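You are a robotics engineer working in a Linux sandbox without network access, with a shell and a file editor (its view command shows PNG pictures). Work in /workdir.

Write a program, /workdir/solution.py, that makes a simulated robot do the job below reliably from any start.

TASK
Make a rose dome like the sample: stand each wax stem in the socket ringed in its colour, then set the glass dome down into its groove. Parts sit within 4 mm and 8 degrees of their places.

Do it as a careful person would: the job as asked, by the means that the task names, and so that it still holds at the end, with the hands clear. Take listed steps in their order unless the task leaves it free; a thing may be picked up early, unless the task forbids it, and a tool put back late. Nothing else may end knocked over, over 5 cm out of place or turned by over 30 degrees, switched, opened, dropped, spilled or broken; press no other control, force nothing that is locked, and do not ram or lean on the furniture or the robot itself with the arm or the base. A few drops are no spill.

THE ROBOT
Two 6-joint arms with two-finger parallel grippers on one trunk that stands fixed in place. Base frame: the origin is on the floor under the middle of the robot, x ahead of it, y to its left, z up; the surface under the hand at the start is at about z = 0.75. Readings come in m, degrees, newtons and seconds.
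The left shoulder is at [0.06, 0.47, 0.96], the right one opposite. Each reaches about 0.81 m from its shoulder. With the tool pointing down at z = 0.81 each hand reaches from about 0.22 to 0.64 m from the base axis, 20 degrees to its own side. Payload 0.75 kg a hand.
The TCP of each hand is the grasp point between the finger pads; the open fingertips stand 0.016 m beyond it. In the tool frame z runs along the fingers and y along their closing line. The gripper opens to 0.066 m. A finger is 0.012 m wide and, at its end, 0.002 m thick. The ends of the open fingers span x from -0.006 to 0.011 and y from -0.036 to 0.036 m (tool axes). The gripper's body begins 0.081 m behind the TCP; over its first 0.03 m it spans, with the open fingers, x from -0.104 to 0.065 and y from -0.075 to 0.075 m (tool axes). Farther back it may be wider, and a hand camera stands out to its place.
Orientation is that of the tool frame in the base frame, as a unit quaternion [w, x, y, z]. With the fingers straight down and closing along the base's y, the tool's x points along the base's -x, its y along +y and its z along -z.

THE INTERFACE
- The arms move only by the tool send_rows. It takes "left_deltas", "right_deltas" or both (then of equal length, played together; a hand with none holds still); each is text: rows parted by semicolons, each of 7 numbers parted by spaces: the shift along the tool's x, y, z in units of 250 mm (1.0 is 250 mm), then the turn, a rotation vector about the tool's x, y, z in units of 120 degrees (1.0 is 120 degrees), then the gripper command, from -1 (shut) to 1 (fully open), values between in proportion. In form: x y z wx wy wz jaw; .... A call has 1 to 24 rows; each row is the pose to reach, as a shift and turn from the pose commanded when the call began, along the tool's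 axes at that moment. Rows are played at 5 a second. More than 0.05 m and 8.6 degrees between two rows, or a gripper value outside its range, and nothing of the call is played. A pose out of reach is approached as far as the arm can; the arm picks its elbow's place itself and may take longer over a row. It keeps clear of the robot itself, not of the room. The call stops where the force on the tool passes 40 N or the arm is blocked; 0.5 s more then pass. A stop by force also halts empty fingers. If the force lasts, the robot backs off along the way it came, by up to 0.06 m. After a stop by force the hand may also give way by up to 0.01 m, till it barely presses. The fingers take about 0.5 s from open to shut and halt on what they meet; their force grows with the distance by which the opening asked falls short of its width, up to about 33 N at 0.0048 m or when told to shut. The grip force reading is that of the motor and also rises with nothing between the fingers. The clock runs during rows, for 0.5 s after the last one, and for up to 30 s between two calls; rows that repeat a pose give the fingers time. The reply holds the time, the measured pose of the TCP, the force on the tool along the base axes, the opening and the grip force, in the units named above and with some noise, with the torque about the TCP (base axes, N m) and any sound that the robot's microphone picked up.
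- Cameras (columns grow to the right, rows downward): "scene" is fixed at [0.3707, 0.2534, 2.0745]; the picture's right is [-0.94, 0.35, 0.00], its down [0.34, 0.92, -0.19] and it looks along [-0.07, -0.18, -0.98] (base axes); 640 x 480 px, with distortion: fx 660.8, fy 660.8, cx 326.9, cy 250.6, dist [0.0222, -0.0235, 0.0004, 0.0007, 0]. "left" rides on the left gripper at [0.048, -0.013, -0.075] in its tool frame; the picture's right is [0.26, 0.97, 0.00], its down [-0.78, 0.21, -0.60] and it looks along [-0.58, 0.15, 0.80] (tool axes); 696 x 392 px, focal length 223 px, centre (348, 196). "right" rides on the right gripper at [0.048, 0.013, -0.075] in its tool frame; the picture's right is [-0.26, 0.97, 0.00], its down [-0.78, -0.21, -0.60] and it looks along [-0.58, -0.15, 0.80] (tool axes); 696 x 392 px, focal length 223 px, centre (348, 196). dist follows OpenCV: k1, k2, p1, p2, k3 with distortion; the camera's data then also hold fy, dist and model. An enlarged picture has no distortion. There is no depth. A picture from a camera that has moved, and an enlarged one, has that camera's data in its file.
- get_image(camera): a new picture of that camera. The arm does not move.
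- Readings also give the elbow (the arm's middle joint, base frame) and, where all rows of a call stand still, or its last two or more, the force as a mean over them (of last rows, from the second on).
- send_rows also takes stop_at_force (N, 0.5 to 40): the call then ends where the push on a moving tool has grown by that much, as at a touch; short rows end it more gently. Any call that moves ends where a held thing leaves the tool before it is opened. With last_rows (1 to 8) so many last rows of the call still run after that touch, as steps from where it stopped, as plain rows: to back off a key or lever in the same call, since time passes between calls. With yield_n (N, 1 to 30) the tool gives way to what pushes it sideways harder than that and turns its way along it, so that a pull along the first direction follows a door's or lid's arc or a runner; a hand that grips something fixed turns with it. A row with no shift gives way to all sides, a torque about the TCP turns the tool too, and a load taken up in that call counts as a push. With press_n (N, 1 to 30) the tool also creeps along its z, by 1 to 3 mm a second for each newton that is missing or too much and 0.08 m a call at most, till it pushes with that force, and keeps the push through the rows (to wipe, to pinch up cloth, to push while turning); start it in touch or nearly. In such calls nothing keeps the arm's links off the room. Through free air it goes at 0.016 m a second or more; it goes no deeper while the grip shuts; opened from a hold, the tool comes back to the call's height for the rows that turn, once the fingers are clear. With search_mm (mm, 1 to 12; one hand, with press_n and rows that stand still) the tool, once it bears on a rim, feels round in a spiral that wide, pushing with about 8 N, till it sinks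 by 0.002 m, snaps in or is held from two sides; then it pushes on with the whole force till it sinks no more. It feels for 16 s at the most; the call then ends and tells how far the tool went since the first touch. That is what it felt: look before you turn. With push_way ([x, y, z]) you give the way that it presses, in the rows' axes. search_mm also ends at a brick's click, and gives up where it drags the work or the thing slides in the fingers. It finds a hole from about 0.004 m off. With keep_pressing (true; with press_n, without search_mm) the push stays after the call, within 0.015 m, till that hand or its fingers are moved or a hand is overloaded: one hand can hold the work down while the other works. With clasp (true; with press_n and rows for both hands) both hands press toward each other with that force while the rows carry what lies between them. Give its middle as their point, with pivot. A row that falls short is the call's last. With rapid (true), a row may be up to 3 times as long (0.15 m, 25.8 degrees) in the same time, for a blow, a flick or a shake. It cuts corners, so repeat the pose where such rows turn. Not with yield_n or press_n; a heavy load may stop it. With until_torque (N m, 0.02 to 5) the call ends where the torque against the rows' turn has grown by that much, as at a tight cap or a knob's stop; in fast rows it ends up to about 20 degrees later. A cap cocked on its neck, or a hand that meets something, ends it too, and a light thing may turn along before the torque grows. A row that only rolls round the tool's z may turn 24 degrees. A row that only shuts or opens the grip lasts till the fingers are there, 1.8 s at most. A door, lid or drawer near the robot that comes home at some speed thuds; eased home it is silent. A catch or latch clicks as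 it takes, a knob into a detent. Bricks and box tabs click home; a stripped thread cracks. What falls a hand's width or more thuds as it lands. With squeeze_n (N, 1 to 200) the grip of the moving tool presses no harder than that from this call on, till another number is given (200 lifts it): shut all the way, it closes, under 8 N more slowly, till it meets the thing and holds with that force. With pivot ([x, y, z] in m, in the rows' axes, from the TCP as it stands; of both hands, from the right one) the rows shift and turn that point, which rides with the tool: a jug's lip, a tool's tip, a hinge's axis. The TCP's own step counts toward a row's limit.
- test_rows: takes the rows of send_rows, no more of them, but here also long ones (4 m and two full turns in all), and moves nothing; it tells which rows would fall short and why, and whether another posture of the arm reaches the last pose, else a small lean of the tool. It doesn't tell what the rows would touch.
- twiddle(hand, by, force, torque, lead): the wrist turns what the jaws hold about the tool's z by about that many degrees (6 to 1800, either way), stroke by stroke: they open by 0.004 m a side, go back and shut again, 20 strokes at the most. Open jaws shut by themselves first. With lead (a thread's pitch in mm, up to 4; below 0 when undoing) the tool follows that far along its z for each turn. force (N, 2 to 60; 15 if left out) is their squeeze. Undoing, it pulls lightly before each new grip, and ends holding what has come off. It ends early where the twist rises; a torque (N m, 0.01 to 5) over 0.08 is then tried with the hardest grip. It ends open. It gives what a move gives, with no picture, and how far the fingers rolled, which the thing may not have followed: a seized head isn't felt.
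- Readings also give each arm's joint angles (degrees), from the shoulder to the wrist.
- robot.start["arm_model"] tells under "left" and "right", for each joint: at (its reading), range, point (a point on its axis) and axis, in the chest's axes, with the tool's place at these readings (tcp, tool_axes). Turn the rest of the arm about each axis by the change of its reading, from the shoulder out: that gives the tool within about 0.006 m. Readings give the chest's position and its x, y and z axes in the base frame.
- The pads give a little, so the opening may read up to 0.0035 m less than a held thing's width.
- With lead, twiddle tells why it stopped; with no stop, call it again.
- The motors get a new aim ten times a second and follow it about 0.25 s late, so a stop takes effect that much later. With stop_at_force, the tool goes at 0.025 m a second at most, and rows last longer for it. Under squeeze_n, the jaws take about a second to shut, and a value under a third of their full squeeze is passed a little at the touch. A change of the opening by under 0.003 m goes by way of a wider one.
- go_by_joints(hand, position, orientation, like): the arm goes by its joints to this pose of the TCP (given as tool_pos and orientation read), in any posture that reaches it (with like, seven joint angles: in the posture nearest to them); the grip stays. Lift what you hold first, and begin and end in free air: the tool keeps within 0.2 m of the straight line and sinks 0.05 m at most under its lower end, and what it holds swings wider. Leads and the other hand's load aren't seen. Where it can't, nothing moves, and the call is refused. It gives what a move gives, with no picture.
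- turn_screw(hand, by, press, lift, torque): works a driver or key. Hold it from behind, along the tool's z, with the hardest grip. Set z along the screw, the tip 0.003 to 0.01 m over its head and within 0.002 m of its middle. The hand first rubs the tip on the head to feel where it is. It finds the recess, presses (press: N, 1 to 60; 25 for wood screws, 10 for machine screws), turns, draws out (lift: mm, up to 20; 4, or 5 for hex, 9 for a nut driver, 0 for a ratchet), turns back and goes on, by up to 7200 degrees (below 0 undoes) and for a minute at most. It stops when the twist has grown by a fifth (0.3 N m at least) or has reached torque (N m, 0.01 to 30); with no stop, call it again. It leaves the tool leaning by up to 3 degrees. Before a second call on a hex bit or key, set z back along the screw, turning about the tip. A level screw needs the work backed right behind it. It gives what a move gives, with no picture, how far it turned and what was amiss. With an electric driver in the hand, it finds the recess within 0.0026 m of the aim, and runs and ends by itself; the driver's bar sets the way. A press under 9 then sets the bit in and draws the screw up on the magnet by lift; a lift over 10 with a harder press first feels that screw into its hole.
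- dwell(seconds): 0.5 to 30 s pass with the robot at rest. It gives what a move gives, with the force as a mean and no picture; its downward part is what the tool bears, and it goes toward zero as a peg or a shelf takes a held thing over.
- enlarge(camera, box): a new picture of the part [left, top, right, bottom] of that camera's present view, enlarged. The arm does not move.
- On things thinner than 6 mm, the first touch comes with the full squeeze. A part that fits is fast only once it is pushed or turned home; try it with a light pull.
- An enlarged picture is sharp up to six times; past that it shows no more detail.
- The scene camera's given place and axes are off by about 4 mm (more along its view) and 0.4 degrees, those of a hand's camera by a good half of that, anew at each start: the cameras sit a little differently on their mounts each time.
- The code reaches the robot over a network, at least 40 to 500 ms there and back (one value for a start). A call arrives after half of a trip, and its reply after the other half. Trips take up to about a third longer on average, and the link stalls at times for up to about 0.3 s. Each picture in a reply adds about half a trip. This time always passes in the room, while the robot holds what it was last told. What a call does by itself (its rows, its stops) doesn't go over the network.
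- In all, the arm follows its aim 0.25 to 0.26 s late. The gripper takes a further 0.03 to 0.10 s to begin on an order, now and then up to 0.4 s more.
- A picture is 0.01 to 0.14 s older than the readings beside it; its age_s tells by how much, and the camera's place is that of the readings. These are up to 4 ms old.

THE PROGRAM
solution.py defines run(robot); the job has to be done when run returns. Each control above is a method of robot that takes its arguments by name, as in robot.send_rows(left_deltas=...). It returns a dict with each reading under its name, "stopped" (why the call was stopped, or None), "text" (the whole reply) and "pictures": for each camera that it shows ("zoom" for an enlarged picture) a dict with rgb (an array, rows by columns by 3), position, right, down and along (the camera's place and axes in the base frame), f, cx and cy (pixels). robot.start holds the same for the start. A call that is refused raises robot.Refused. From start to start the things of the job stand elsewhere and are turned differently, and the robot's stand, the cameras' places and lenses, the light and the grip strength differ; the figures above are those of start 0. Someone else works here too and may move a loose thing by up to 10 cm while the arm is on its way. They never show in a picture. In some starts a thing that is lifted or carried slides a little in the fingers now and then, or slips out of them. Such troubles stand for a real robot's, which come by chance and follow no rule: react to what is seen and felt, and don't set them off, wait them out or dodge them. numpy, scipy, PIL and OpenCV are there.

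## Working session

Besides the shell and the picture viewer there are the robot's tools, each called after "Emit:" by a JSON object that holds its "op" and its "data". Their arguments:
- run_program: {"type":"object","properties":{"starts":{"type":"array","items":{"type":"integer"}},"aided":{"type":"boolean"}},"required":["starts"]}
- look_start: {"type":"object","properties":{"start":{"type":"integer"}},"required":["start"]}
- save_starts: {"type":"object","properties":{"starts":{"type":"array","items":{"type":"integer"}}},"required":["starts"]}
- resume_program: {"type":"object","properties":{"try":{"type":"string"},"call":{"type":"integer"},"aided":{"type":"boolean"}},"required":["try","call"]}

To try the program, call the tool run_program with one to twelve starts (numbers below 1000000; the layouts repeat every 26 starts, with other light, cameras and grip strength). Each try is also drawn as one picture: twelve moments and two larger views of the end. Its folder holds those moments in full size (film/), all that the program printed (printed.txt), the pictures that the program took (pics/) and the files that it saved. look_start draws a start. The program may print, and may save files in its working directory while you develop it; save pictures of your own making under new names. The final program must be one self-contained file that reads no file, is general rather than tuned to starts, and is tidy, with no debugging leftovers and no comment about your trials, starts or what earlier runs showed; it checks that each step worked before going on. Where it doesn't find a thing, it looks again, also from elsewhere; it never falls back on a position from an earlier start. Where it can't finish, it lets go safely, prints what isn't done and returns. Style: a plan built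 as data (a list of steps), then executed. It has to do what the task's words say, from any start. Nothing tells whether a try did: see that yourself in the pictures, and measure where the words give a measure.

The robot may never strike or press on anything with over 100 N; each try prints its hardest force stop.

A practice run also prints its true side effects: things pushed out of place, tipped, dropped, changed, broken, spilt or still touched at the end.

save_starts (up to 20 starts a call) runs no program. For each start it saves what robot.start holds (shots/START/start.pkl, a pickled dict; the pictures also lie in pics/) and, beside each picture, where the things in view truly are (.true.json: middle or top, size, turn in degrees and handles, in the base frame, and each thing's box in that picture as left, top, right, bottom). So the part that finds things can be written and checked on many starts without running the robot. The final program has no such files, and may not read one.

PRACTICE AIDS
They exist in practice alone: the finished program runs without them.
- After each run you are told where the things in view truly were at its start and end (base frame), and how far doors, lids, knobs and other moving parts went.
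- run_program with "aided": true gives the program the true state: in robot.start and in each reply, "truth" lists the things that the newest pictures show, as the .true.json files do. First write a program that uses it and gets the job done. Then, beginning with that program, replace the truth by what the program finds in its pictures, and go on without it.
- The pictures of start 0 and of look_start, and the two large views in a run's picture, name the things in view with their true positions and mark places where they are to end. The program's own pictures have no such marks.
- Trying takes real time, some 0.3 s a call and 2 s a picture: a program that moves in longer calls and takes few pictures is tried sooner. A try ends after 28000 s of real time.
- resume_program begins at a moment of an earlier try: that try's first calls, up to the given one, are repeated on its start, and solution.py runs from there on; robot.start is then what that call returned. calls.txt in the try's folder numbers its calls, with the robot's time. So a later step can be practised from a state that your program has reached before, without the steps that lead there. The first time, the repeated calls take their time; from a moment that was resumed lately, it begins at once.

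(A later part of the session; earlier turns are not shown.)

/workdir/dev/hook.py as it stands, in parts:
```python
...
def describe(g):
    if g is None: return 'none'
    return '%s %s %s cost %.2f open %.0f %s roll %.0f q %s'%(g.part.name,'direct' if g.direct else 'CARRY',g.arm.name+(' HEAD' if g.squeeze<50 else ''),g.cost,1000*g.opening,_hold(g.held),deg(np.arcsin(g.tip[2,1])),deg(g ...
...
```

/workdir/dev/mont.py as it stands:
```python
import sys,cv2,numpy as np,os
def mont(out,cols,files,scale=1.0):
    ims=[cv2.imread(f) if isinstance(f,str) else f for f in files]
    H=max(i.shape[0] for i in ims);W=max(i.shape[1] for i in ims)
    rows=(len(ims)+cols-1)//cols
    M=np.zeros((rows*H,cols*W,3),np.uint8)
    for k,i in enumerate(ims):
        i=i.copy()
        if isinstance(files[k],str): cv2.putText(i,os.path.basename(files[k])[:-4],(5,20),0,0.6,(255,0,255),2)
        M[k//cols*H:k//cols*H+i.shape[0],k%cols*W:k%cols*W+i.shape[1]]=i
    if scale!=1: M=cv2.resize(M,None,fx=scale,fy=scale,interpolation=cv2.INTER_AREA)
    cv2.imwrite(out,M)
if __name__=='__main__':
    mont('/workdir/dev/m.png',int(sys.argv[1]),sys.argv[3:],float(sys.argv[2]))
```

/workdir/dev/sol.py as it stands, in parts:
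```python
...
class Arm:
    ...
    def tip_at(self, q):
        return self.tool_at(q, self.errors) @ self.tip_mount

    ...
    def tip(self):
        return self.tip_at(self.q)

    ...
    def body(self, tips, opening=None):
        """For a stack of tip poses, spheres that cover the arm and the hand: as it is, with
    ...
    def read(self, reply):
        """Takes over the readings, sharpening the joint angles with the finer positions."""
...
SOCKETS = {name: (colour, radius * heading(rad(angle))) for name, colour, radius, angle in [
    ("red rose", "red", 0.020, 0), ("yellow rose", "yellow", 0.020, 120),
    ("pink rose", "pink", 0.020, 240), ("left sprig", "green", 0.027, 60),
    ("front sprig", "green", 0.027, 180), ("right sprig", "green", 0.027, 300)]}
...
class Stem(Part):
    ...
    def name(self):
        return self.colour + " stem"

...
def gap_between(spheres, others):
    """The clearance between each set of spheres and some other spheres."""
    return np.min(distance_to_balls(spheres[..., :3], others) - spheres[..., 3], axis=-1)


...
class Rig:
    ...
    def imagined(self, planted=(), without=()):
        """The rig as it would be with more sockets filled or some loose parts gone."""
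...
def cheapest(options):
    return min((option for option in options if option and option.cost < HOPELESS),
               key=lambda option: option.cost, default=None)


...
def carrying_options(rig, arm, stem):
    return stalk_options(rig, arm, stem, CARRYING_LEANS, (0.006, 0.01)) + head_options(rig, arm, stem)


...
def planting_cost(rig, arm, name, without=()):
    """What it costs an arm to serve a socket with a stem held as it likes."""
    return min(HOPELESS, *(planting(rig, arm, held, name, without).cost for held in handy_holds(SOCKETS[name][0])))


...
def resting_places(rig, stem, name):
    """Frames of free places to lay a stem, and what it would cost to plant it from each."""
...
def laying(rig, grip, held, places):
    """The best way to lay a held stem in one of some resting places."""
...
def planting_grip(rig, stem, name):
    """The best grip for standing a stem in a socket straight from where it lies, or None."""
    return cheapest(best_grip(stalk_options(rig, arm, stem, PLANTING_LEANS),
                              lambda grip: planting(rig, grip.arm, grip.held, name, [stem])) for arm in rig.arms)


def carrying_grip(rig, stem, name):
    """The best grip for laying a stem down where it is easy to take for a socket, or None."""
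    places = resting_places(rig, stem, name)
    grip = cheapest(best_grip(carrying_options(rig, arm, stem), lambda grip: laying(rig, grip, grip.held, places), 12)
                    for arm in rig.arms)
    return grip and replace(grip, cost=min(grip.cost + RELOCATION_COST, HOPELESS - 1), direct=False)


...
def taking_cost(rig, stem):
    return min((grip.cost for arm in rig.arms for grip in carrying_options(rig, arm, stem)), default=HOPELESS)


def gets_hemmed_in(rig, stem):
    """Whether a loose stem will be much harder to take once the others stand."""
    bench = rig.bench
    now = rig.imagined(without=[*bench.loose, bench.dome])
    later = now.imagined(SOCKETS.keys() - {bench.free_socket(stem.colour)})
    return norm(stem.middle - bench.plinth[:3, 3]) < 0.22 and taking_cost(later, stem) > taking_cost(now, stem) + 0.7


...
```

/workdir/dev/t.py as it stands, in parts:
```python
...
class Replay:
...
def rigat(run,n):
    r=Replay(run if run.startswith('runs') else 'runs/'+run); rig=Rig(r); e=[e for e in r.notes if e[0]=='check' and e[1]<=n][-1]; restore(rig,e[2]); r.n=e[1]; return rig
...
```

```bash
cd /workdir; grep -v "^\[[0-9]* [0-9]*\]     " runs/021_start39/trace.txt | cut -c1-220 | head -120
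```

```text
[10 10] survey [394.7  -7.4] dome [ 508.6 -223.5] [('r', 431, -113), ('y', 259, -59), ('p', 497, 316), ('g', 283, 49), ('g', 483, 87), ('g', 262, 123)]
[10 10] order ['right sprig', 'left sprig', 'front sprig', 'pink rose', 'red rose', 'yellow rose']
[46 72] cal left [0.7 0.8 0.2 0.3 0.3 0.1 0.3 1.1 0.1 0.8]
[54 80] survey [394.6  -7.4] dome [ 508.6 -223.5] [('r', 431, -113), ('y', 259, -58), ('p', 497, 316), ('g', 281, 49), ('g', 483, 87), ('g', 262, 123)]
[90 134] cal right [0.2 1.  0.2 0.  0.2 0.7 0.1 0.4 0.3 0.2]
[98 141] survey [394.6  -7.4] dome [ 508.6 -223.5] [('r', 431, -113), ('y', 259, -58), ('p', 497, 316), ('g', 283, 49), ('g', 483, 87), ('g', 262, 120)]
[98 141] PLANT right sprig
[104 147] survey [394.7  -7.4] dome [ 508.6 -223.5] [('r', 431, -113), ('y', 259, -58), ('p', 497, 316), ('g', 281, 49), ('g', 483, 87), ('g', 262, 123)]
[104 147] LOCATE
[113 178]    measure green stem d [ 0.8 -1.9 -1. ] 1.1 z 1.0 [1. 1. 1. 1.]
[113 178]  pick green stem direct left cost 1.62 open 16 lean 66 place 18.0 bite 2.3 y 0.0 roll 10 q [ 52  26 108  23  44 123]
[125 198]   held lean 66 place 17.3 bite 1.0 y 0.0 0.003
[126 199] REFUSED go_by_joints it found no way there; nothing moved
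[126 199] REFUSED go_by_joints it found no way there; nothing moved
[127 200] REFUSED go_by_joints it found no way there; nothing moved
[129 203] REFUSED go_by_joints it found no way there; nothing moved
[143 234]    measure green stem d [-0.7  0.7 -0.3] 0.3 z 58.6 [0.9 1.  1.  0. ]
[143 234]   sighted True lean 66 place 17.9 bite 2.0 y -0.1 foot [-12.    4.4  31. ] tilt [ 0.5 -0.4]
[153 244]    measure green stem d [ 0.2 -0.  -0.2] 0.3 z 37.0 [0.9 0.9 1.  0. ]
[153 244]   sighted True lean 66 place 18.0 bite 1.8 y -0.0 foot [0.4 0.2 9.6] tilt [-0.  -0.2]
[156 250]   sink True
[164 259]    measure green stem d [0.2 0.3 0.4] 2.1 z 9.7 [0.2 0.8]
[164 259]   stands right sprig True
[164 259] PLANT left sprig
[177 273] survey [394.3  -6.8] dome [ 508.6 -223.5] [('r', 431, -113), ('y', 259, -58), ('p', 497, 317), ('g', 283, 49), ('g', 483, 87)]
[177 273] LOCATE
[184 312]    measure green stem d [-1.3 -0.2 -0.4] 1.4 z 1.6 [1. 1. 1. 1.]
[184 312]  pick green stem CARRY left cost 2.41 open 16 lean -85 place 16.0 bite 4.4 y 0.0 roll 0 q [  47   48   63   -7   63 -132]
[194 330]   held lean -85 place 15.7 bite 4.7 y 0.0 0.003
[194 330] LAY_DOWN left sprig
[195 332] REFUSED go_by_joints it found no way there; nothing moved
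[212 353] survey [394.3  -6.8] dome [ 508.6 -223.5] [('r', 431, -113), ('y', 259, -58), ('p', 497, 316), ('g', 283, 49), ('g', 485, 181)]
[212 353] LOCATE
[219 380]    measure green stem d [-1.2 -1.3  0. ] 1.4 z 2.0 [1. 1. 1. 1.]
[219 380]  pick green stem direct left cost 1.01 open 16 lean 66 place 16.0 bite 3.8 y 0.0 roll 0 q [ 40  49  63 -13  75 -52]
[232 399]   held lean 66 place 15.5 bite 3.9 y 0.0 0.003
[250 432]    measure green stem d [ 0.  -0.3 -0.1] 1.1 z 62.2 [1.  1.  0.2 0. ]
[250 432]   sighted True lean 67 place 15.4 bite 3.3 y 0.1 foot [24.9 48.7 34.6] tilt [-0.8 -0.5]
[260 442]    measure green stem d [ 0.   0.1 -0.4] 0.1 z 38.0 [0.9 1.  1.  0. ]
[260 442]   sighted True lean 67 place 15.8 bite 3.4 y 0.1 foot [ 1.   0.7 10.2] tilt [ 0.1 -0.1]
[265 450]   sink True
[273 459]    measure green stem d [ 0.4 -0.3 -0.2] 0.5 z 9.6 [0.2 1. ]
[273 459]   stands left sprig True
[273 459] PLANT front sprig
[275 464] REFUSED go_by_joints it found no way there; nothing moved
[287 476] survey [394.2  -6.8] dome [ 508.6 -223.5] [('r', 431, -113), ('y', 259, -58), ('p', 480, 318), ('g', 281, 49)]
[287 476] LOCATE
[295 503]    measure green stem d [ 1.8 -1.2 -0.3] 1.1 z 1.7 [1. 1. 1. 1.]
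[295 503]  pick green stem CARRY right cost 2.65 open 16 lean 85 place 16.0 bite 4.0 y 0.0 roll 0 q [  64   54   51    2   77 -112]
[310 529]   held lean 85 place 15.8 bite 3.1 y 0.0 0.003
[310 529] LAY_DOWN front sprig
[327 550] survey [394.2  -6.9] dome [ 481.8 -179.9] [('r', 437, -94), ('y', 259, -58), ('p', 480, 318), ('g', 306, -204)]
[327 550] LOCATE
[339 584]    measure green stem d [ 2.3 -0.5  0.6] 2.1 z 2.6 [1. 1. 1. 1.]
[339 584]  pick green stem direct right cost 1.01 open 16 lean 66 place 16.0 bite 4.1 y 0.0 roll 0 q [ 52  24 111 -15  57 -37]
[353 607]   held lean 66 place 17.2 bite 2.7 y 0.0 0.003
[354 610] REFUSED go_by_joints it found no way there; nothing moved
[368 641]    measure green stem d [-0.6 -0.7 -0.1] 3.3 z 59.5 [1.  1.  0.4 0. ]
[368 641]   sighted True lean 69 place 17.3 bite 2.6 y 0.0 foot [-46.1 -32.9  30.8] tilt [2.2 3. ]
[378 651]    measure green stem d [-0.  -0.1 -0.3] 0.3 z 38.9 [0.9 0.9 1.  0. ]
[378 651]   sighted True lean 70 place 17.6 bite 2.6 y -0.0 foot [-0.1 -0.5 10.6] tilt [0.1 0.4]
[382 658]   sink True
[390 667]    measure green stem d [-0.2 -1.   1.1] 1.6 z 11.5 [0.2 0.2]
[390 667]   stands front sprig False
[390 667]   setback: it does not show in its socket from here
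[390 667] CLEAR_HANDS
[394 673] REFUSED go_by_joints it found no way there; nothing moved
[395 675] REFUSED go_by_joints it found no way there; nothing moved
[406 692] PLANT front sprig
[412 694] survey [394.2  -7. ] dome [ 481.8 -179.9] [('r', 437, -94), ('y', 259, -59), ('p', 480, 318)]
[412 694] UNCONFIRMED
[426 715]    measure green stem d [0.1 0.1 0.2] 2.4 z 10.2 [0.2 1.  0.1 0.6]
[426 715]   stands front sprig True
[426 715] PLANT pink rose
[434 722] survey [394.2  -7. ] dome [ 481.9 -179.9] [('r', 437, -94), ('y', 259, -58), ('p', 480, 318)]
[434 722] LOCATE
[441 755]    measure pink stem d [-2.8 -6.6 -1.3] 0.8 z 0.7 [1.  1.  1.  0.8]
[441 755]  pick pink stem CARRY left cost 3.44 open 16 lean 55 place 36.5 bite 4.8 y 0.0 roll 0 q [ 11  30 103  34  46  79]
[453 781]   held lean 55 place 35.6 bite 4.1 y 0.0 0.0027
[453 781] LAY_DOWN pink rose
[471 805] survey [394.2  -7. ] dome [ 481.8 -179.9] [('r', 437, -94), ('y', 259, -58), ('p', 306, -136)]
[471 805] LOCATE
[485 844]    measure pink stem d [ 3.  -0.  -0.4] 1.4 z 1.6 [1.  0.9 1.  0.8]
[485 844]    measure yellow stem d [ 2.1 -2.4  3.3] 5.6 z 5.3 [0.2 0.7 0.9 0.6]
[485 844]    measure yellow stem d [  3.2 -13.1   3.6] 15.0 z 5.6 [0.2 0.7 0.9 0.6]
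[485 844]    measure yellow stem d [-13.8  27.8   3.5] 30.4 z 5.5 [0.1 0.7 0.9 0.6]
[485 844]    measure yellow stem d [17.8  7.5 33. ] 38.3 z 35.0 [0.  0.5 0.  0.5]
[485 844]    measure yellow stem d [-8.4 -5.5 17.6] 20.5 z 19.6 [0.  0.5 0.  0.6]
[485 844]    measure yellow stem d [-10.6 -14.4 -19.6] 25.7 z -17.6 [0.  0.5 0.  0.9]
[485 844]    measure yellow stem d [-35.7  16.7   7.3] 39.8 z 9.3 [0.  0.4 0.  0.6]
[485 844]    measure yellow stem d [-25.8 -43.8 -31.8] 63.3 z -29.8 [0.5 0.5 0.  0.5]
[485 844]    measure yellow stem d [-13.  -49.4  -4.9] 53.7 z -2.9 [0.1 0.7 0.9 0.5]
[485 844]  pick pink stem direct right cost 0.04 open 16 lean 72 place 29.7 bite 5.0 y 0.0 roll 0 q [ 55  29 101 -10  59 -36]
[496 865]   held lean 72 place 30.6 bite 3.9 y 0.0 0.003
[497 867] REFUSED go_by_joints it found no way there; nothing moved
[512 899]    measure pink stem d [-0.2 -1.   1.3] 0.4 z 55.3 [1.  0.7 1.  1. ]
[512 899]   sighted True lean 72 place 29.7 bite 5.0 y -0.1 foot [-29.5 -52.2  26.6] tilt [-0.1  0.2]
[522 909]    measure pink stem d [-0.1  0.2 -0.3] 0.3 z 37.6 [0.7 0.9 0.9 0.8]
[522 909]   sighted True lean 72 place 30.0 bite 4.9 y 0.2 foot [-0.4 -0.9  9.2] tilt [-0.4  0.3]
[526 917]   sink True
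[534 926]    measure pink stem d [-1.7 -4.   2.6] 2.8 z 13.1 [0.  0.7]
[534 926]   stands pink rose True
[534 926] PLANT red rose
[549 946] survey [393.9  -7.2] dome [ 481.8 -179.9] [('r', 435, -94), ('y', 259, -59)]
[549 946] LOCATE
[557 985]    measure red stem d [ 1.5 -0.2 -0.3] 0.8 z 1.7 [1.  0.7 1.  0.7]
[557 985]  pick red stem direct right cost 9.96 open 24 lean 42 place 47.2 bite 5.0 y 0.0 roll -45 q [ 57  31 114 -99  28  30]
[574 1019]   setback: the fingers did not close on the red stem as they should
[574 1019] CLEAR_HANDS
[585 1034] PLANT red rose
[591 1037] survey [394.1  -3.7] dome [ 481.8 -179.9] [('r', 443, -71), ('y', 259, -58)]
[591 1037] LOCATE
[602 1077]    measure red stem d [ 2.6  0.7 -0.6] 0.8 z 1.4 [1.  0.5 1.  0.8]
[602 1077]   setback: neither hand can get at the red stem
[602 1077] CLEAR_HANDS
[610 1100] PLANT red rose
[616 1102] survey [394.1  -3.7] dome [ 481.8 -179.9] [('r', 443, -71), ('y', 259, -58)]
[616 1102] LOCATE
[627 1132]    measure red stem d [ 2.1  0.5 -0.7] 0.7 z 1.3 [1.  0.7 1.  0.6]
[627 1132]   setback: neither hand can get at the red stem
```

View /workdir/runs/021_start39/film.png

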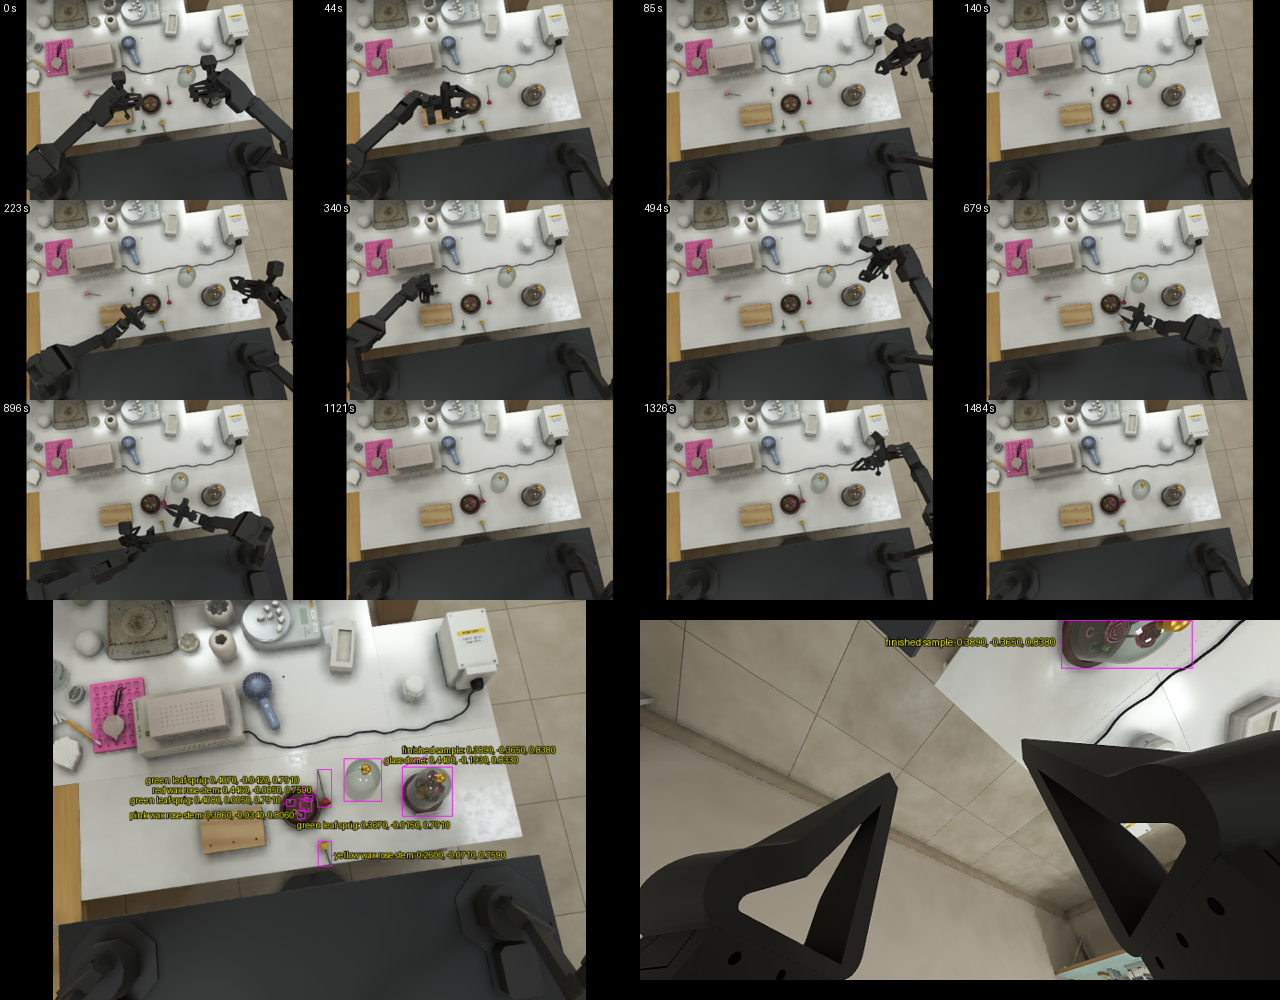

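```bash
cd /workdir; grep -v "^\[[0-9]* [0-9]*\]     " runs/021_start39/trace.txt | cut -c1-220 | sed -n 120,200p; sed -n '/^\[557/,/^\[585/p' runs/021_start39/trace.txt | cut -c1-200; cat dev/vv.py; cat dev/k7.py; python3 dev/vv.py 4 0.6 021_start39:284-287,324-327,546-549,588-591
```

```text
[627 1132]   setback: neither hand can get at the red stem
[627 1132] CLEAR_HANDS
[633 1156] PLANT red rose
[639 1158] survey [394.1  -3.7] dome [ 481.8 -179.9] [('r', 443, -71), ('y', 260, -57)]
[639 1158] SET_DOME_ASIDE
[639 1158] FETCH_DOME
[639 1158] LOCATE
[649 1201]    measure dome d [-0.7  2.2  0.5] 0.0 z 0.5 [0.9 0.9 0.8 0.9]
[649 1201]  pick dome direct right cost 0.01 open 66 lean -25 place 157.0 bite 11.0 y 0.0 roll 0 q [ 28  14  92  14  54 141]
[661 1220]   held lean -25 place 157.4 bite 11.2 y 0.0 0.0234
[663 1222] SET_DOME_DOWN
[677 1241] survey [394.   -3.7] dome [ 478.9 -180.6] [('r', 443, -71), ('y', 259, -58)]
[677 1241] LOCATE
[687 1267]    measure red stem d [ 2.4  0.5 -0.2] 0.7 z 1.8 [1.  0.7 0.6 0.3]
[687 1267]   setback: neither hand can get at the red stem
[687 1267] CLEAR_HANDS
[695 1292] PLANT red rose
[701 1294] survey [394.1  -3.7] dome [ 478.9 -180.6] [('r', 443, -71), ('y', 259, -58)]
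[701 1294] SET_DOME_ASIDE
[701 1294] FETCH_DOME
[701 1294] LOCATE
[710 1334]    measure dome d [-0.8  2.1  0.5] 0.1 z 0.5 [0.9 0.8 0.9 0.9]
[710 1334]  pick dome direct right cost 0.06 open 66 lean -15 place 157.0 bite 11.0 y 0.0 roll 0 q [  39   20   81  -13   69 -138]
[722 1355]   held lean -15 place 160.1 bite 14.9 y 0.0 0.0234
[724 1358] SET_DOME_DOWN
[740 1378] survey [394.1  -3.7] dome [ 440.7 -181.9] [('r', 443, -71), ('y', 259, -58)]
[740 1378] LOCATE
[750 1409]    measure red stem d [ 2.3  0.8 -0.5] 0.8 z 1.5 [1.  0.7 0.9 0.7]
[750 1409]   setback: neither hand can get at the red stem
[750 1409] CLEAR_HANDS
[756 1429] PLANT red rose
[762 1432] survey [394.1  -3.7] dome [ 440.7 -181.9] [('r', 443, -71), ('y', 259, -59)]
[762 1432] LOCATE
[771 1458]    measure red stem d [ 2.7  0.7 -1.3] 0.7 z 0.7 [1.  0.8 1.  0.6]
[771 1458]   setback: neither hand can get at the red stem
[771 1458] CLEAR_HANDS
[557 985]    measure red stem d [ 1.5 -0.2 -0.3] 0.8 z 1.7 [1.  0.7 1.  0.7]
[557 985]  pick red stem direct right cost 9.96 open 24 lean 42 place 47.2 bite 5.0 y 0.0 roll -45 q [ 57  31 114 -99  28  30]
[565 1007]       glide [-2.3 -0.9 -0.7] 
[566 1008]       settle [ 0.   1.  -0.6] 
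[567 1010]       glide [-3.2  1.1  2.6] 
[574 1019]       glide [0.9 0.3 0.4] 
[574 1019]   setback: the fingers did not close on the red stem as they should
[574 1019] CLEAR_HANDS
[579 1025]       glide [1.  0.7 0.5] 
[585 1034] PLANT red rose
# vv.py cols scale [raw] [f] run:n,n ...
exec(open('/workdir/dev/t.py').read())
ims=[]
for arg in sys.argv[3:]:
    if ':' not in arg: continue
    run,ns=arg.split(':'); R=Run(run)
    for n in [n for r in ns.split(',') for n in range(int(r.split('-')[0]),int(r.split('-')[-1])+1) if n in R.views]:
        v=R.view(n); im=show(v); last={}
        for e in R.fits:
            for k,(m,cam) in enumerate(e[1]):
                if m==n: last[(e[2][0]['material'],e[2][-1]['material'],len(e[2])>3)]=(e,cam,k)
        txt='%s %d %s'%(run[9:],n,v.name)
        if hasattr(v,'tip') and 'f' in sys.argv: draw(im,v,finger_solids(v.opening),v.tip,(0,0,255))
        if 'raw' not in sys.argv:
            for e,cam,k in last.values(): v.camera=cam; draw(im,v,[p['corners'] for p in e[2]],e[4]); txt+=' '+str(np.round(e[5][k][:2],1))
        cv2.putText(im,txt,(5,18),0,.55,(255,0,255),2); ims.append(im)
mont('dev/m.png',int(sys.argv[1]),ims,float(sys.argv[2]))
# symbolic dry run of the whole planting sequence
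exec(open('/workdir/dev/t.py').read())
import time, copy as cp
np.set_printoptions(precision=0)
B=pickle.load(open('/tmp/benches.pkl','rb'))
def rigof(run):
    if run in B:
        rig=Rig(Replay(run)); restore(rig,cp.deepcopy(B[run])); return rig
    r=Replay(run); n=[e[1] for e in r.notes if e[0]=='check' and e[3]=='plant'][0]; return rigat(run,n)
RUNS={int(r.split('start')[1])%26:r for r in list(B)+['runs/020_start%d'%k for k in(36,41,45,46,49,51)]}
def locate(*a): pass
def dry(rig):
    b=rig.bench; rig.setbacks=0; line=''
    for name in planting_order(rig):
        line+=' |'+name[:3]
        for _ in range(6):
            try: p=next_part(rig,name); g=None if isinstance(p,Dome) else located_grip(rig,p,name)
            except Setback as e: return line+' FAIL '+str(e)
            if g is None:
                b.dome=Dome(pose(position=spare_place(rig))); line+=' DOME'; continue
            line+=' %s%s%s%.1f'%('' if g.direct else 'C'+g.part.colour[0].upper()+':','H' if g.squeeze<50 else '',g.arm.name[0],g.cost)
            b.remove(g.part)
            if g.direct: b.planted.add(name); break
            r=laying(rig,g,g.held,resting_places(rig,g.part,b.free_socket(g.part.colour,name))); s=replace(g.held,frame=r.tip@g.held.frame)
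            b.loose.append(Stem(axis_frame(s.foot*LEVEL+.752*UP,s.axis),s.colour))
        else: return line+' LOOP'
    return line
if __name__=='__main__':
  for k in map(int,sys.argv[1:]):
    t=time.time(); print('%2d'%k,dry(rigof(RUNS[k])),'%.0fs'%(time.time()-t),flush=True)
```

View /workdir/dev/m.png

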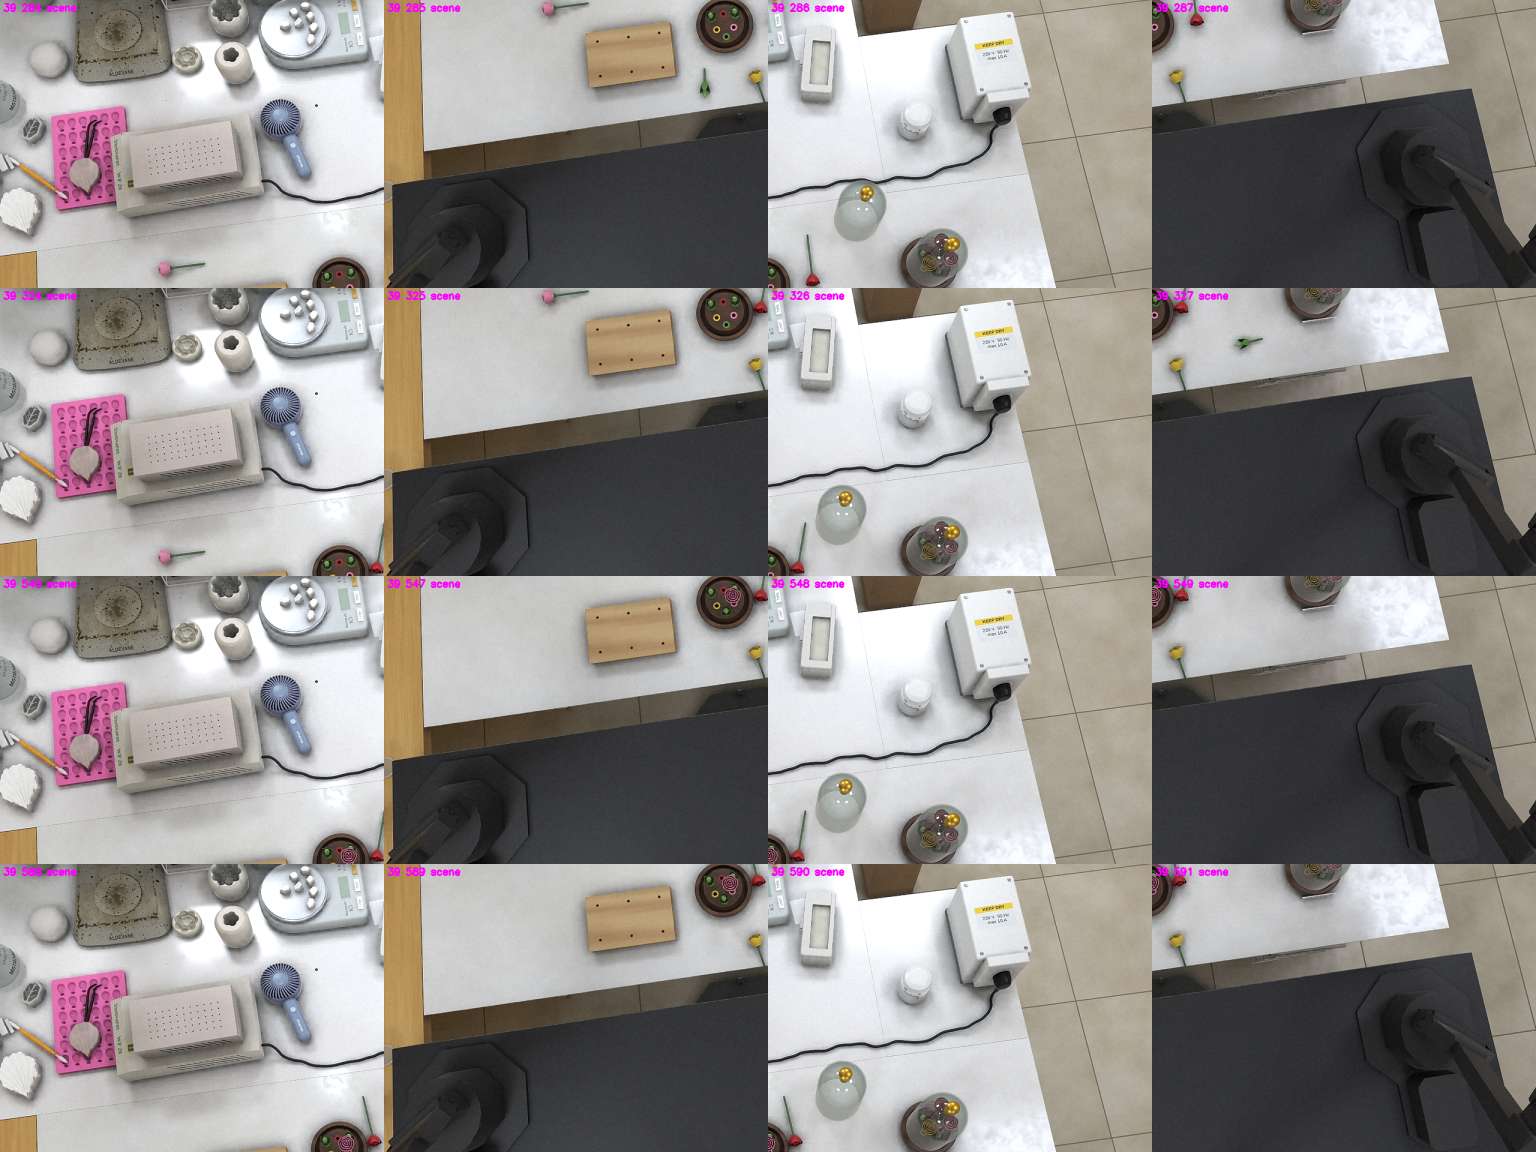

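```bash
cd /workdir; cat > dev/a1.py <<'E'
exec(open('/workdir/dev/t.py').read())
np.set_printoptions(precision=0)
run='021_start39'
def clear(run,n0,a,b):
    rig=rigat(run,n0); R=Replay('runs/'+run)
    prev=None
    for n in range(a,b):
        r=R.log[n][2]
        if 'left_joint angles' not in r: continue
        out=[]
        for arm in rig.arms:
            q0=arm.q.copy(); arm.read(r); arm.held=None
            if np.max(abs(q0-arm.q))<0.01: continue
            tips=np.array([arm.tip_at(q) for q in np.linspace(q0,arm.q,20)]); body=arm.body(tips)
            out.append((arm.name,(1000*arm.tip[:3,3]).round(),{p.name[:3]:int(1000*gap_between(body,p.balls).min()) for p in [rig.bench.dome,*rig.bench.loose] if gap_between(body,p.balls).min()<.1}))
        if out: print(n,R.log[n][0],out)
clear(run,287,288,327)
print()
clear(run,212,213,287)
E
python3 dev/a1.py
```

```text
288 go_by_joints [('right', array([ 432., -341., 1023.]), {})]
289 go_by_joints [('right', array([281.,  12., 863.]), {'dom': 64, 'red': 99, 'yel': 98, 'gre': 98})]
292 go_by_joints [('right', array([ 430.,  170., 1000.]), {'yel': 98, 'gre': 98})]
293 go_by_joints [('right', array([277.,  52., 858.]), {'gre': 82})]
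297 go_by_joints [('right', array([279.,  59., 916.]), {'gre': 86})]
298 go_by_joints [('right', array([ 419.,  153., 1010.]), {})]
299 go_by_joints [('right', array([ 372.,  246., 1075.]), {})]
300 go_by_joints [('right', array([279., 235., 970.]), {})]
301 go_by_joints [('right', array([304.,  62., 850.]), {'gre': 84})]
302 go_by_joints [('right', array([298.,  47., 792.]), {'yel': 81, 'gre': 31})]
305 send_rows [('right', array([298.,  47., 759.]), {'red': 93, 'yel': 65, 'gre': 6})]
306 send_rows [('right', array([298.,  47., 751.]), {'red': 89, 'yel': 59, 'gre': 5})]
310 send_rows [('right', array([297.,  48., 791.]), {'red': 89, 'yel': 60, 'gre': 0})]
311 go_by_joints [('right', array([ 339., -192.,  962.]), {'yel': 87, 'gre': 29})]
312 go_by_joints [('right', array([ 309., -219.,  792.]), {'dom': 70, 'red': 89})]
313 send_rows [('right', array([ 310., -219.,  754.]), {'dom': 56, 'red': 88, 'yel': 89})]
317 send_rows [('right', array([ 308., -223.,  792.]), {'dom': 56, 'red': 87, 'yel': 89})]
318 go_by_joints [('right', array([ 337., -198.,  959.]), {'dom': 71, 'red': 91})]
319 go_by_joints [('right', array([ 374., -428., 1034.]), {})]
320 go_by_joints [('right', array([ 241., -581., 1118.]), {})]

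213 go_by_joints [('left', array([ 409.,  485., 1017.]), {})]
214 go_by_joints [('left', array([397., 191., 899.]), {})]
217 go_by_joints [('left', array([496., 207., 852.]), {'pin': 96, 'gre': 86})]
221 go_by_joints [('left', array([504., 202., 907.]), {'pin': 97, 'gre': 87})]
222 go_by_joints [('left', array([497., 182., 845.]), {'gre': 74})]
223 go_by_joints [('left', array([486., 192., 793.]), {'pin': 85, 'gre': 27})]
226 send_rows [('left', array([485., 194., 760.]), {'pin': 73, 'gre': 4})]
228 send_rows [('left', array([485., 197., 751.]), {'pin': 70, 'gre': 1})]
232 send_rows [('left', array([485., 197., 790.]), {'pin': 70, 'gre': -2})]
233 go_by_joints [('left', array([504., 183., 900.]), {'pin': 80, 'gre': 26})]
234 go_by_joints [('left', array([435., 114., 873.]), {'gre': 99})]
235 go_by_joints [('left', array([444.,  55., 938.]), {})]
236 go_by_joints [('left', array([429.,  63., 827.]), {'pin': 75, 'gre': 32})]
237 go_by_joints [('right', array([ 202., -554., 1171.]), {})]
238 go_by_joints [('right', array([ 370., -551., 1264.]), {})]
239 go_by_joints [('right', array([ 480., -265., 1190.]), {})]
240 go_by_joints [('right', array([ 274.,   69., 1064.]), {})]
241 go_by_joints [('right', array([279.,  78., 924.]), {})]
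251 send_rows [('left', array([407.,  15., 803.]), {'red': 97, 'pin': 74, 'gre': 30})]
261 send_rows [('left', array([406.,  15., 795.]), {'red': 97, 'pin': 72, 'gre': 34})]
262 send_rows [('left', array([408.,  13., 796.]), {'red': 97, 'pin': 72, 'gre': 34})]
264 send_rows [('left', array([406.,  14., 786.]), {'red': 96, 'pin': 65, 'gre': 32})]
269 send_rows [('left', array([431.,  62., 807.]), {'red': 97, 'pin': 55, 'gre': 11})]
274 go_by_joints [('left', array([ 402.,   78., 1198.]), {'pin': 55, 'gre': 12})]
275 go_by_joints [('left', array([ 332.,  374., 1258.]), {})]
276 go_by_joints [('left', array([ 228.,  471., 1250.]), {})]
277 go_by_joints [('left', array([ 103.,  509., 1220.]), {})]
278 go_by_joints [('left', array([ 232.,  602., 1116.]), {})]
280 go_by_joints [('right', array([ 468., -368., 1060.]), {'dom': 95})]
281 go_by_joints [('right', array([ 241., -582., 1120.]), {})]
```

```bash
cd /workdir; cat > dev/a2.py <<'E'
exec(open('/workdir/dev/t.py').read())
np.set_printoptions(precision=3)
run='021_start39'
for n in 327,434,549,602:
    rig=rigat(run,n); b=rig.bench; rig.setbacks=0
    red=[s for s in b.loose if s.colour=='red'][0]
    print(n,b.planted,red.ends,b.plinth[:3,3],b.edge,b.dome.foot)
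    now=rig.imagined(without=[*b.loose,b.dome]); later=now.imagined(SOCKETS.keys()-{'red rose'})
    print(' present',taking_cost(rig,red),'nodome',taking_cost(now,red),'later',taking_cost(later,red), 'hem',gets_hemmed_in(rig,red))
    for st in rig,now,later:
        print('   ',describe(cheapest(g for arm in rig.arms for g in carrying_options(st,arm,red))))
    print('  plant',describe(planting_grip(rig,red,'red rose'))); print('  carry',describe(carrying_grip(rig,red,'red rose')))
E
time python3 dev/a2.py
```

```text
327 {'right sprig', 'left sprig'} [[ 0.492 -0.112  0.752]
 [ 0.384 -0.077  0.766]] [ 0.394 -0.007  0.778] 0.2277426356589147 [ 0.482 -0.18   0.75 ]
 present 0.13288542752827762 nodome 0.0 later 0.0 hem False
    red stem direct right cost 0.13 open 16 lean 55 place 58.0 bite 5.0 y 0.0 roll -10 q [ 55  35  95 -43  41 -74]
    red stem direct right cost 0.00 open 16 lean 85 place 26.5 bite 5.0 y 0.0 roll 0 q [  42   49   62   -1   71 -121]
    red stem direct right cost 0.00 open 16 lean 85 place 26.5 bite 5.0 y 0.0 roll 0 q [  42   49   62   -1   71 -121]
  plant red stem direct right cost 0.59 open 16 lean 54 place 58.0 bite 5.0 y 0.0 roll -10 q [ 56  35  95 -44  41 -72]
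  carry red stem CARRY right cost 3.44 open 16 lean 55 place 58.0 bite 5.0 y 0.0 roll -10 q [ 55  35  95 -43  41 -74]
434 {'right sprig', 'left sprig', 'front sprig'} [[ 0.492 -0.112  0.752]
 [ 0.384 -0.077  0.766]] [ 0.394 -0.007  0.778] 0.2277426356589147 [ 0.482 -0.18   0.75 ]
 present 0.13140097715430943 nodome 0.0 later 0.0 hem False
    red stem direct right cost 0.13 open 16 lean 55 place 58.0 bite 5.0 y 0.0 roll -10 q [ 55  35  95 -43  41 -74]
    red stem direct right cost 0.00 open 16 lean 85 place 26.5 bite 5.0 y 0.0 roll 0 q [  42   49   62   -1   71 -121]
    red stem direct right cost 0.00 open 16 lean 85 place 26.5 bite 5.0 y 0.0 roll 0 q [  42   49   62   -1   71 -121]
  plant red stem direct right cost 0.58 open 16 lean 54 place 58.0 bite 5.0 y 0.0 roll -10 q [ 56  35  95 -44  41 -72]
  carry red stem CARRY right cost 3.27 open 16 lean 55 place 58.0 bite 5.0 y 0.0 roll -10 q [ 55  35  95 -43  41 -74]
549 {'right sprig', 'left sprig', 'front sprig', 'pink rose'} [[ 0.489 -0.11   0.752]
 [ 0.381 -0.078  0.766]] [ 0.394 -0.007  0.778] 0.2277426356589147 [ 0.482 -0.18   0.75 ]
 present 2.6355318674828903 nodome 0.0 later 0.0 hem False
    red stem direct right cost 2.64 open 17 lean -44 place 47.4 bite 4.7 y 0.0 roll 32 q [ 57  33 106 108 -31 -16]
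    red stem direct right cost 0.00 open 16 lean 85 place 26.5 bite 5.0 y 0.0 roll 0 q [  42   49   63   -1   71 -122]
    red stem direct right cost 0.00 open 16 lean 85 place 26.5 bite 5.0 y 0.0 roll 0 q [  42   49   63   -1   71 -122]
  plant red stem direct right cost 9.84 open 24 lean 42 place 47.2 bite 5.0 y 0.0 roll -45 q [  57   31  114 -100   28   30]
  carry none
602 {'right sprig', 'left sprig', 'front sprig', 'pink rose'} [[ 0.503 -0.067  0.751]
 [ 0.39  -0.077  0.765]] [ 0.394 -0.004  0.778] 0.2277426356589147 [ 0.482 -0.18   0.75 ]
 present 3.084892990614244 nodome 0.0 later 0.0 hem False
    red stem direct right cost 3.08 open 24 lean 91 place 58.0 bite 5.0 y 0.0 roll 10 q [  46   64   33   -3   95 -102]
    red stem direct right cost 0.00 open 16 lean 85 place 47.5 bite 5.0 y 0.0 roll 0 q [  45   53   54   -1   76 -141]
    red stem direct right cost 0.00 open 16 lean 85 place 47.5 bite 5.0 y 0.0 roll 0 q [  45   53   54   -1   76 -141]
  plant none
  carry none
real	2m1.053s
user	1m52.249s
sys	0m8.681s
```

```bash
cd /workdir; cat > dev/a2.py <<'E'
exec(open('/workdir/dev/t.py').read())
import time
np.set_printoptions(precision=3)
run='021_start39'
for n in 602,:
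    rig=rigat(run,n); b=rig.bench; rig.setbacks=0
    red=[s for s in b.loose if s.colour=='red'][0]
    t=time.time(); P=resting_places(rig,red,'red rose'); print(len(P[1]),P[1][:10],P[1][-1],time.time()-t); print(P[0][:5,:3,3],P[0][:5,:3,2])
    print([planting_cost(rig,a,'red rose',[red]) for a in rig.arms])
    for arm in rig.arms:
        t=time.time(); O=sorted(carrying_options(rig,arm,red),key=lambda g:g.cost); print(time.time()-t)
        for g in O[:12]: print(describe(g), laying(rig,g,g.held,P).cost)
E
time python3 dev/a2.py; for r in 28 49 29 37; do echo == $r; cat runs/021_start$r/printed.txt; done
```

```text
306 [1.188 1.23  1.258 1.265 1.293 1.3   1.328 1.329 1.335 1.335] 3.6435527700436823 0.4251134395599365
[[0.489 0.194 0.752]
 [0.511 0.236 0.752]
 [0.489 0.264 0.752]
 [0.489 0.271 0.752]
 [0.489 0.299 0.752]] [[-0.104  0.987  0.12 ]
 [-0.496  0.86   0.12 ]
 [-0.104  0.987  0.12 ]
 [-0.104 -0.987  0.12 ]
 [-0.104  0.987  0.12 ]]
[np.float64(0.9271580539008477), np.float64(8.29531952141269)]
1.355515480041504
2.9779653549194336
red stem direct right cost 3.08 open 24 lean 91 place 58.0 bite 5.0 y 0.0 roll 10 q [  46   64   33   -3   95 -102] inf
red stem direct right cost 3.93 open 24 lean 91 place 68.5 bite 5.0 y 0.0 roll 10 q [  47   60   40   -3   91 -101] inf
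red stem direct right cost 5.63 open 17 lean -66 place 68.4 bite 5.0 y 0.0 roll 10 q [ 49  37  85 -13  45  73] inf
red stem direct right cost 7.27 open 17 lean -73 place 16.0 bite 1.6 y 0.0 roll -10 q [ 49  65  32 -19  87  64] inf
red stem direct right cost 9.17 open 24 lean 76 place 9.9 bite 1.8 y 0.0 roll 10 q [ 47  63  34 167 -84   4] inf
== 28
Setback while trying to stand the front sprig in its socket: the left arm cannot reach a pose.
Setback while trying to stand the front sprig in its socket: the left arm cannot reach a pose.
The rose dome is finished.
real 1780 s, cpu 222 s
== 49
Setback while trying to stand the yellow rose in its socket: the yellow stem has shifted in the fingers.
The rose dome is finished.
real 2132 s, cpu 346 s
== 29
Setback while trying to stand the yellow rose in its socket: the yellow stem has shifted in the fingers.
Setback while trying to stand the red rose in its socket: it does not show in its socket from here.
The rose dome is finished.
real 2170 s, cpu 381 s
== 37
Setback while trying to stand the front sprig in its socket: the green stem has shifted in the fingers.
The rose dome is finished.
real 1830 s, cpu 271 s
real	0m5.927s
user	0m5.441s
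sys	0m0.648s
```

```bash
cd /workdir; for r in 28 49 29 37; do echo == $r; grep -B14 -A3 "setback: the \(left arm\|.* shifted\)" runs/021_start$r/trace.txt | grep -v REFUSED | cut -c1-170; done
```

```text
== 28
[400 708]       glide [-0.2  0.3  0.3] foot [-0.3  0.3 -5.7] tilt [ 0.2 -0.2]
[401 710]       glide [-0.4  0.1  0.1] foot [ -0.5   0.2 -15.9] tilt [ 0.2 -0.2]
[401 710]   sink True
[405 717]       glide [-0.1  0.1 -0.9] 
[407 719]     plinth right [-0.3 -0.3  0. ] -0.2 [0.  0.9 1.  1.  1.  1.  0.9]
[409 721]    measure pink stem d [ 0.6  0.5 -1.8] 0.6 z 8.5 [0.6 0.9]
[409 721]   stands pink rose True
[409 721] PLANT front sprig
[422 739] survey [494.8  83.7] dome [465.8 -83.3] [('y', 428, 429), ('g', 608, 188)]
[422 739] LOCATE
[431 761]    measure green stem d [ 0.7 -1.1 -0.2] 1.8 z 1.8 [1.  1.  1.  0.9]
[431 761]  pick green stem direct left cost 2.85 open 16 lean 66 place 14.0 bite 1.8 y 0.0 roll 20 q [ 36  61  42 -25  74 -41]
[437 773]       glide [-1.  -0.7  0.2] 
[437 773]       settle [-1.  -0.7  0.2] 
[437 773]   setback: the left arm cannot reach a pose
[437 773] CLEAR_HANDS
[442 780]       glide [1.3 1.  0.4] 
[445 786] PLANT front sprig
[451 789] survey [494.8  83.7] dome [465.8 -83.3] [('y', 428, 429), ('g', 608, 188)]
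[451 789] LOCATE
[461 814]    measure green stem d [ 0.5 -1.2 -0. ] 1.7 z 2.0 [1.  1.  1.  0.9]
[461 814]  pick green stem direct left cost 2.82 open 16 lean 66 place 14.0 bite 2.0 y 0.0 roll 20 q [ 36  61  42 -25  74 -41]
[469 832]       glide [-0.5 -1.2  0.1] 
[469 832]       settle [-0.5 -1.2  0.1] 
[469 832]   setback: the left arm cannot reach a pose
[469 832] CLEAR_HANDS
[474 840]       glide [0.6 1.1 0.2] 
[477 845] PLANT front sprig
== 49
[517 957]    measure yellow stem d [-20.7 -14.2  27.5] 12.3 z 29.5 [0.  0.4 0.  0.7]
[517 957]    measure yellow stem d [-29.2  17.5  -1.6] 39.9 z 0.4 [0.8 1.  0.7 1. ]
[517 957]  pick yellow stem direct left cost 4.55 open 16 lean 54 place 16.0 bite 5.0 y 0.0 roll -8 q [  32   59   41   -2   88 -119]
[527 980]       glide [-0.8 -0.   1. ] 
[527 980]       settle [-0.8 -0.   1. ] 
[528 982]       glide [-1.2 -0.3  0.1] 
[532 988]       glide [ 0.1  0.  -2. ] 
[532 988]   held lean 54 place 14.6 bite 3.3 y 0.0 0.0029
[545 1021]     plinth right [-0.4  0.7  0.3] 0.5 [0.  1.  1.  0.  1.  1.  0.9]
[551 1027]     plinth left [-1.3 -0.3  0. ] 0.1 [0.8 0.9 0.6 1.  1.  1.  0.6]
[551 1027]    measure yellow stem d [-1.   1.   1.8] 0.7 z 71.2 [1.  0.7 0.6 0.1]
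[551 1027]   sighted True lean 55 place 13.6 bite 4.7 y -0.3 foot [-25.9  44.9  43.4] tilt [ 0.8 -0.6]
[551 1027]   setback: the yellow stem has shifted in the fingers
[551 1027] CLEAR_HANDS
[559 1043] LAY_DOWN yellow rose
== 29
[483 801]    measure yellow stem d [ -0.5 -14.1  -0.6] 28.5 z 1.4 [1.  0.7 1.  0.7]
[483 801]  pick yellow stem direct left cost 1.83 open 11 lean 60 place 19.2 bite 5.0 y 0.0 roll 0 q [ 31   8 134  15  36 -90]
[488 810]       glide [-0.4 -0.3  0.6] 
[488 810]       settle [-0.4 -0.3  0.6] 
[489 811]       glide [-0.6  0.3  0.7] 
[493 817]       glide [-0.   0.7 -1.3] 
[493 817]   held lean 60 place 19.0 bite 6.4 y 0.0 0.0023
[505 849]     plinth right [-0.1  1.2  0.4] -0.0 [0.  0.6 1.  1.  1.  1.  0.8]
[511 853]     plinth left [-0.3  0.5  0.1] 0.1 [0.3 1.  1.  1.  1.  1.  0.6]
[511 853]    measure yellow stem d [-2.   4.5  4.9] 1.6 z 72.1 [1.  0.8 0.9 0. ]
[511 853]   sighted True lean 62 place 16.7 bite 11.5 y 0.4 foot [-28.2  48.2  44.2] tilt [ 0.1 -1.8]
[511 853]   setback: the yellow stem has shifted in the fingers
[511 853] CLEAR_HANDS
[519 866] LAY_DOWN yellow rose
== 37
[382 585] PLANT front sprig
[393 597] survey [538.7  28.8] dome [ 620.2 -137.8] [('y', 409, 276), ('g', 463, -78)]
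[393 597] LOCATE
[401 619]    measure green stem d [ 0.2 -0.7 -0.4] 1.4 z 1.6 [1. 1. 1. 1.]
[401 619]  pick green stem direct right cost 2.77 open 17 lean 69 place 17.9 bite 2.8 y 0.0 roll -10 q [ 50  61  40 -12  88 -19]
[411 634]       glide [-0.7  1.6  0.2] 
[413 637]       settle [ 0.3 -0.9  0.9] 
[414 638]       glide [-0.8  0.5  2.3] 
[418 644]       glide [ 0.1  0.5 -1.9] 
[418 644]   held lean 69 place 19.9 bite -0.7 y 0.0 0.0028
[427 671]     plinth left [0.7 0.3 0.1] -0.2 [0.9 1.  1.  1.  1.  0.9 0.9]
[433 676]     plinth right [ 1.   0.5 -0.7] 0.1 [0.  0.9 0.7 1.  1.  0.9 0.5]
[433 676]    measure green stem d [-6.4 -2.   6.4] 7.3 z 61.7 [1.  0.9 0.9 0. ]
[433 676]   sighted True lean 76 place 15.5 bite 4.3 y 0.2 foot [-60.8 -22.   34.1] tilt [7.2 2.6]
[433 676]   setback: the green stem has shifted in the fingers
[433 676] CLEAR_HANDS
[442 689] LAY_DOWN front sprig
[447 700]       glide [ 0.1 -0.1 -0.1] 
```

```bash
cd /workdir; cat runs/01[7-9]*/printed.txt runs/02*/printed.txt | grep Setback | sed 's/Setback while trying to //; s/stand the [a-z]* [a-z]* in its socket/plant/; s/\(red\|green\|pink\|yellow\) stem/stem/; s/left\|right/X/' | cut -c1-120| sort | uniq -c | sort -rn; cat > dev/moves.py <<'E'
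import re,glob,sys,numpy as np
for f in sorted(sum((glob.glob(f'/workdir/runs/{p}_*/trace.txt') for p in sys.argv[1:]),[])):
    prev=None; picked=set(); out=[]
    for l in open(f):
        m=re.search(r' pick (\w+)',l)
        if m: picked.add(m.group(1)[0])
        m=re.match(r'\[(\d+) (\d+)\] survey \[(.*?)\] dome (None|\[.*?\]) (\[.*\])',l)
        if not m: continue
        cur=[('P',*map(float,m.group(3).split()))]+([('d',*map(float,m.group(4)[1:-1].split()))] if m.group(4)!='None' else [])+eval(m.group(5))
        if prev:
            for c,x,y in cur:
                d=[np.hypot(x-a,y-b) for k,a,b in prev if k==c]
                if d and min(d)>9 and c not in picked: out.append('%s:%s %dmm'%(m.group(2),c,min(d)))
        prev=cur; picked=set()
    if out: print(f.split('/')[3],out)
E
python3 dev/moves.py 017 018 019 020 021; cat dev/ed.py
```

```text
     46 plant: neither hand can get at the stem.
     23 set the dome down into its groove: the dome is not where it was seen.
     23 set the dome down into its groove: the dome does not go down into its groove.
     11 plant: it does not show in its socket from here.
      6 plant: there is no free way for the X arm.
      6 plant: no stem for the front sprig is to be seen.
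      5 plant: the stem is not where it was seen.
      3 plant: the stem has shifted in the fingers.
      3 plant: the fingers did not close on the stem as they should.
      2 plant: the X arm cannot reach a pose.
      1 set the dome down into its groove: the dome does not sit in its groove.
      1 set the dome down into its groove: the X arm was stopped in row 15 (right hand): the held thing left the tool; the comma
      1 plant: the X arm was stopped in row 8 (right hand): the held thing left the tool; the commanded pose is now the measured
      1 plant: the X arm was stopped in row 3 (left hand): the held thing left the tool; the commanded pose is now the measured 
      1 plant: the X arm was stopped in row 1 (left hand): the force on the tool passed its limit at 40 N (the readings are from
      1 plant: the X arm was stopped (right hand): the force on the tool passed its limit at 40 N (the readings are from after t
017_start12 ['129:d 82mm', '129:r 20mm']
017_start22 ['884:p 16mm']
019_start28 ['580:p 17mm']
019_start29 ['1027:d 55mm']
019_start34 ['159:d 96mm', '167:g 16mm']
019_start47 ['244:r 20mm']
019_start50 ['294:r 20mm']
020_start49 ['318:y 42mm', '386:y 42mm', '660:y 41mm', '788:y 41mm', '825:y 42mm', '858:y 42mm', '934:y 42mm', '970:y 42mm']
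021_start28 ['608:p 17mm']
021_start29 ['467:r 21mm']
021_start39 ['476:p 17mm', '550:d 51mm', '550:r 19mm']
021_start46 ['300:r 21mm']
021_start49 ['790:y 42mm', '916:y 42mm']
021_start50 ['300:r 20mm']
import glob
def sub(part,old,new,count=1):
    p=glob.glob('/workdir/src/%s*.py'%part)[0]; s=open(p).read()
    assert s.count(old)>=1,(p,old[:70]); assert count!=1 or s.count(old)==1,('many',p,old[:70])
    open(p,'w').write(s.replace(old,new))
def cut(part,start,end,new):
    p=glob.glob('/workdir/src/%s*.py'%part)[0]; s=open(p).read()
    assert s.count(start)==1,(p,start,s.count(start)); i=s.index(start); j=len(s) if end is None else s.index(end,i+1)
    open(p,'w').write(s[:i]+new+s[j:])
```

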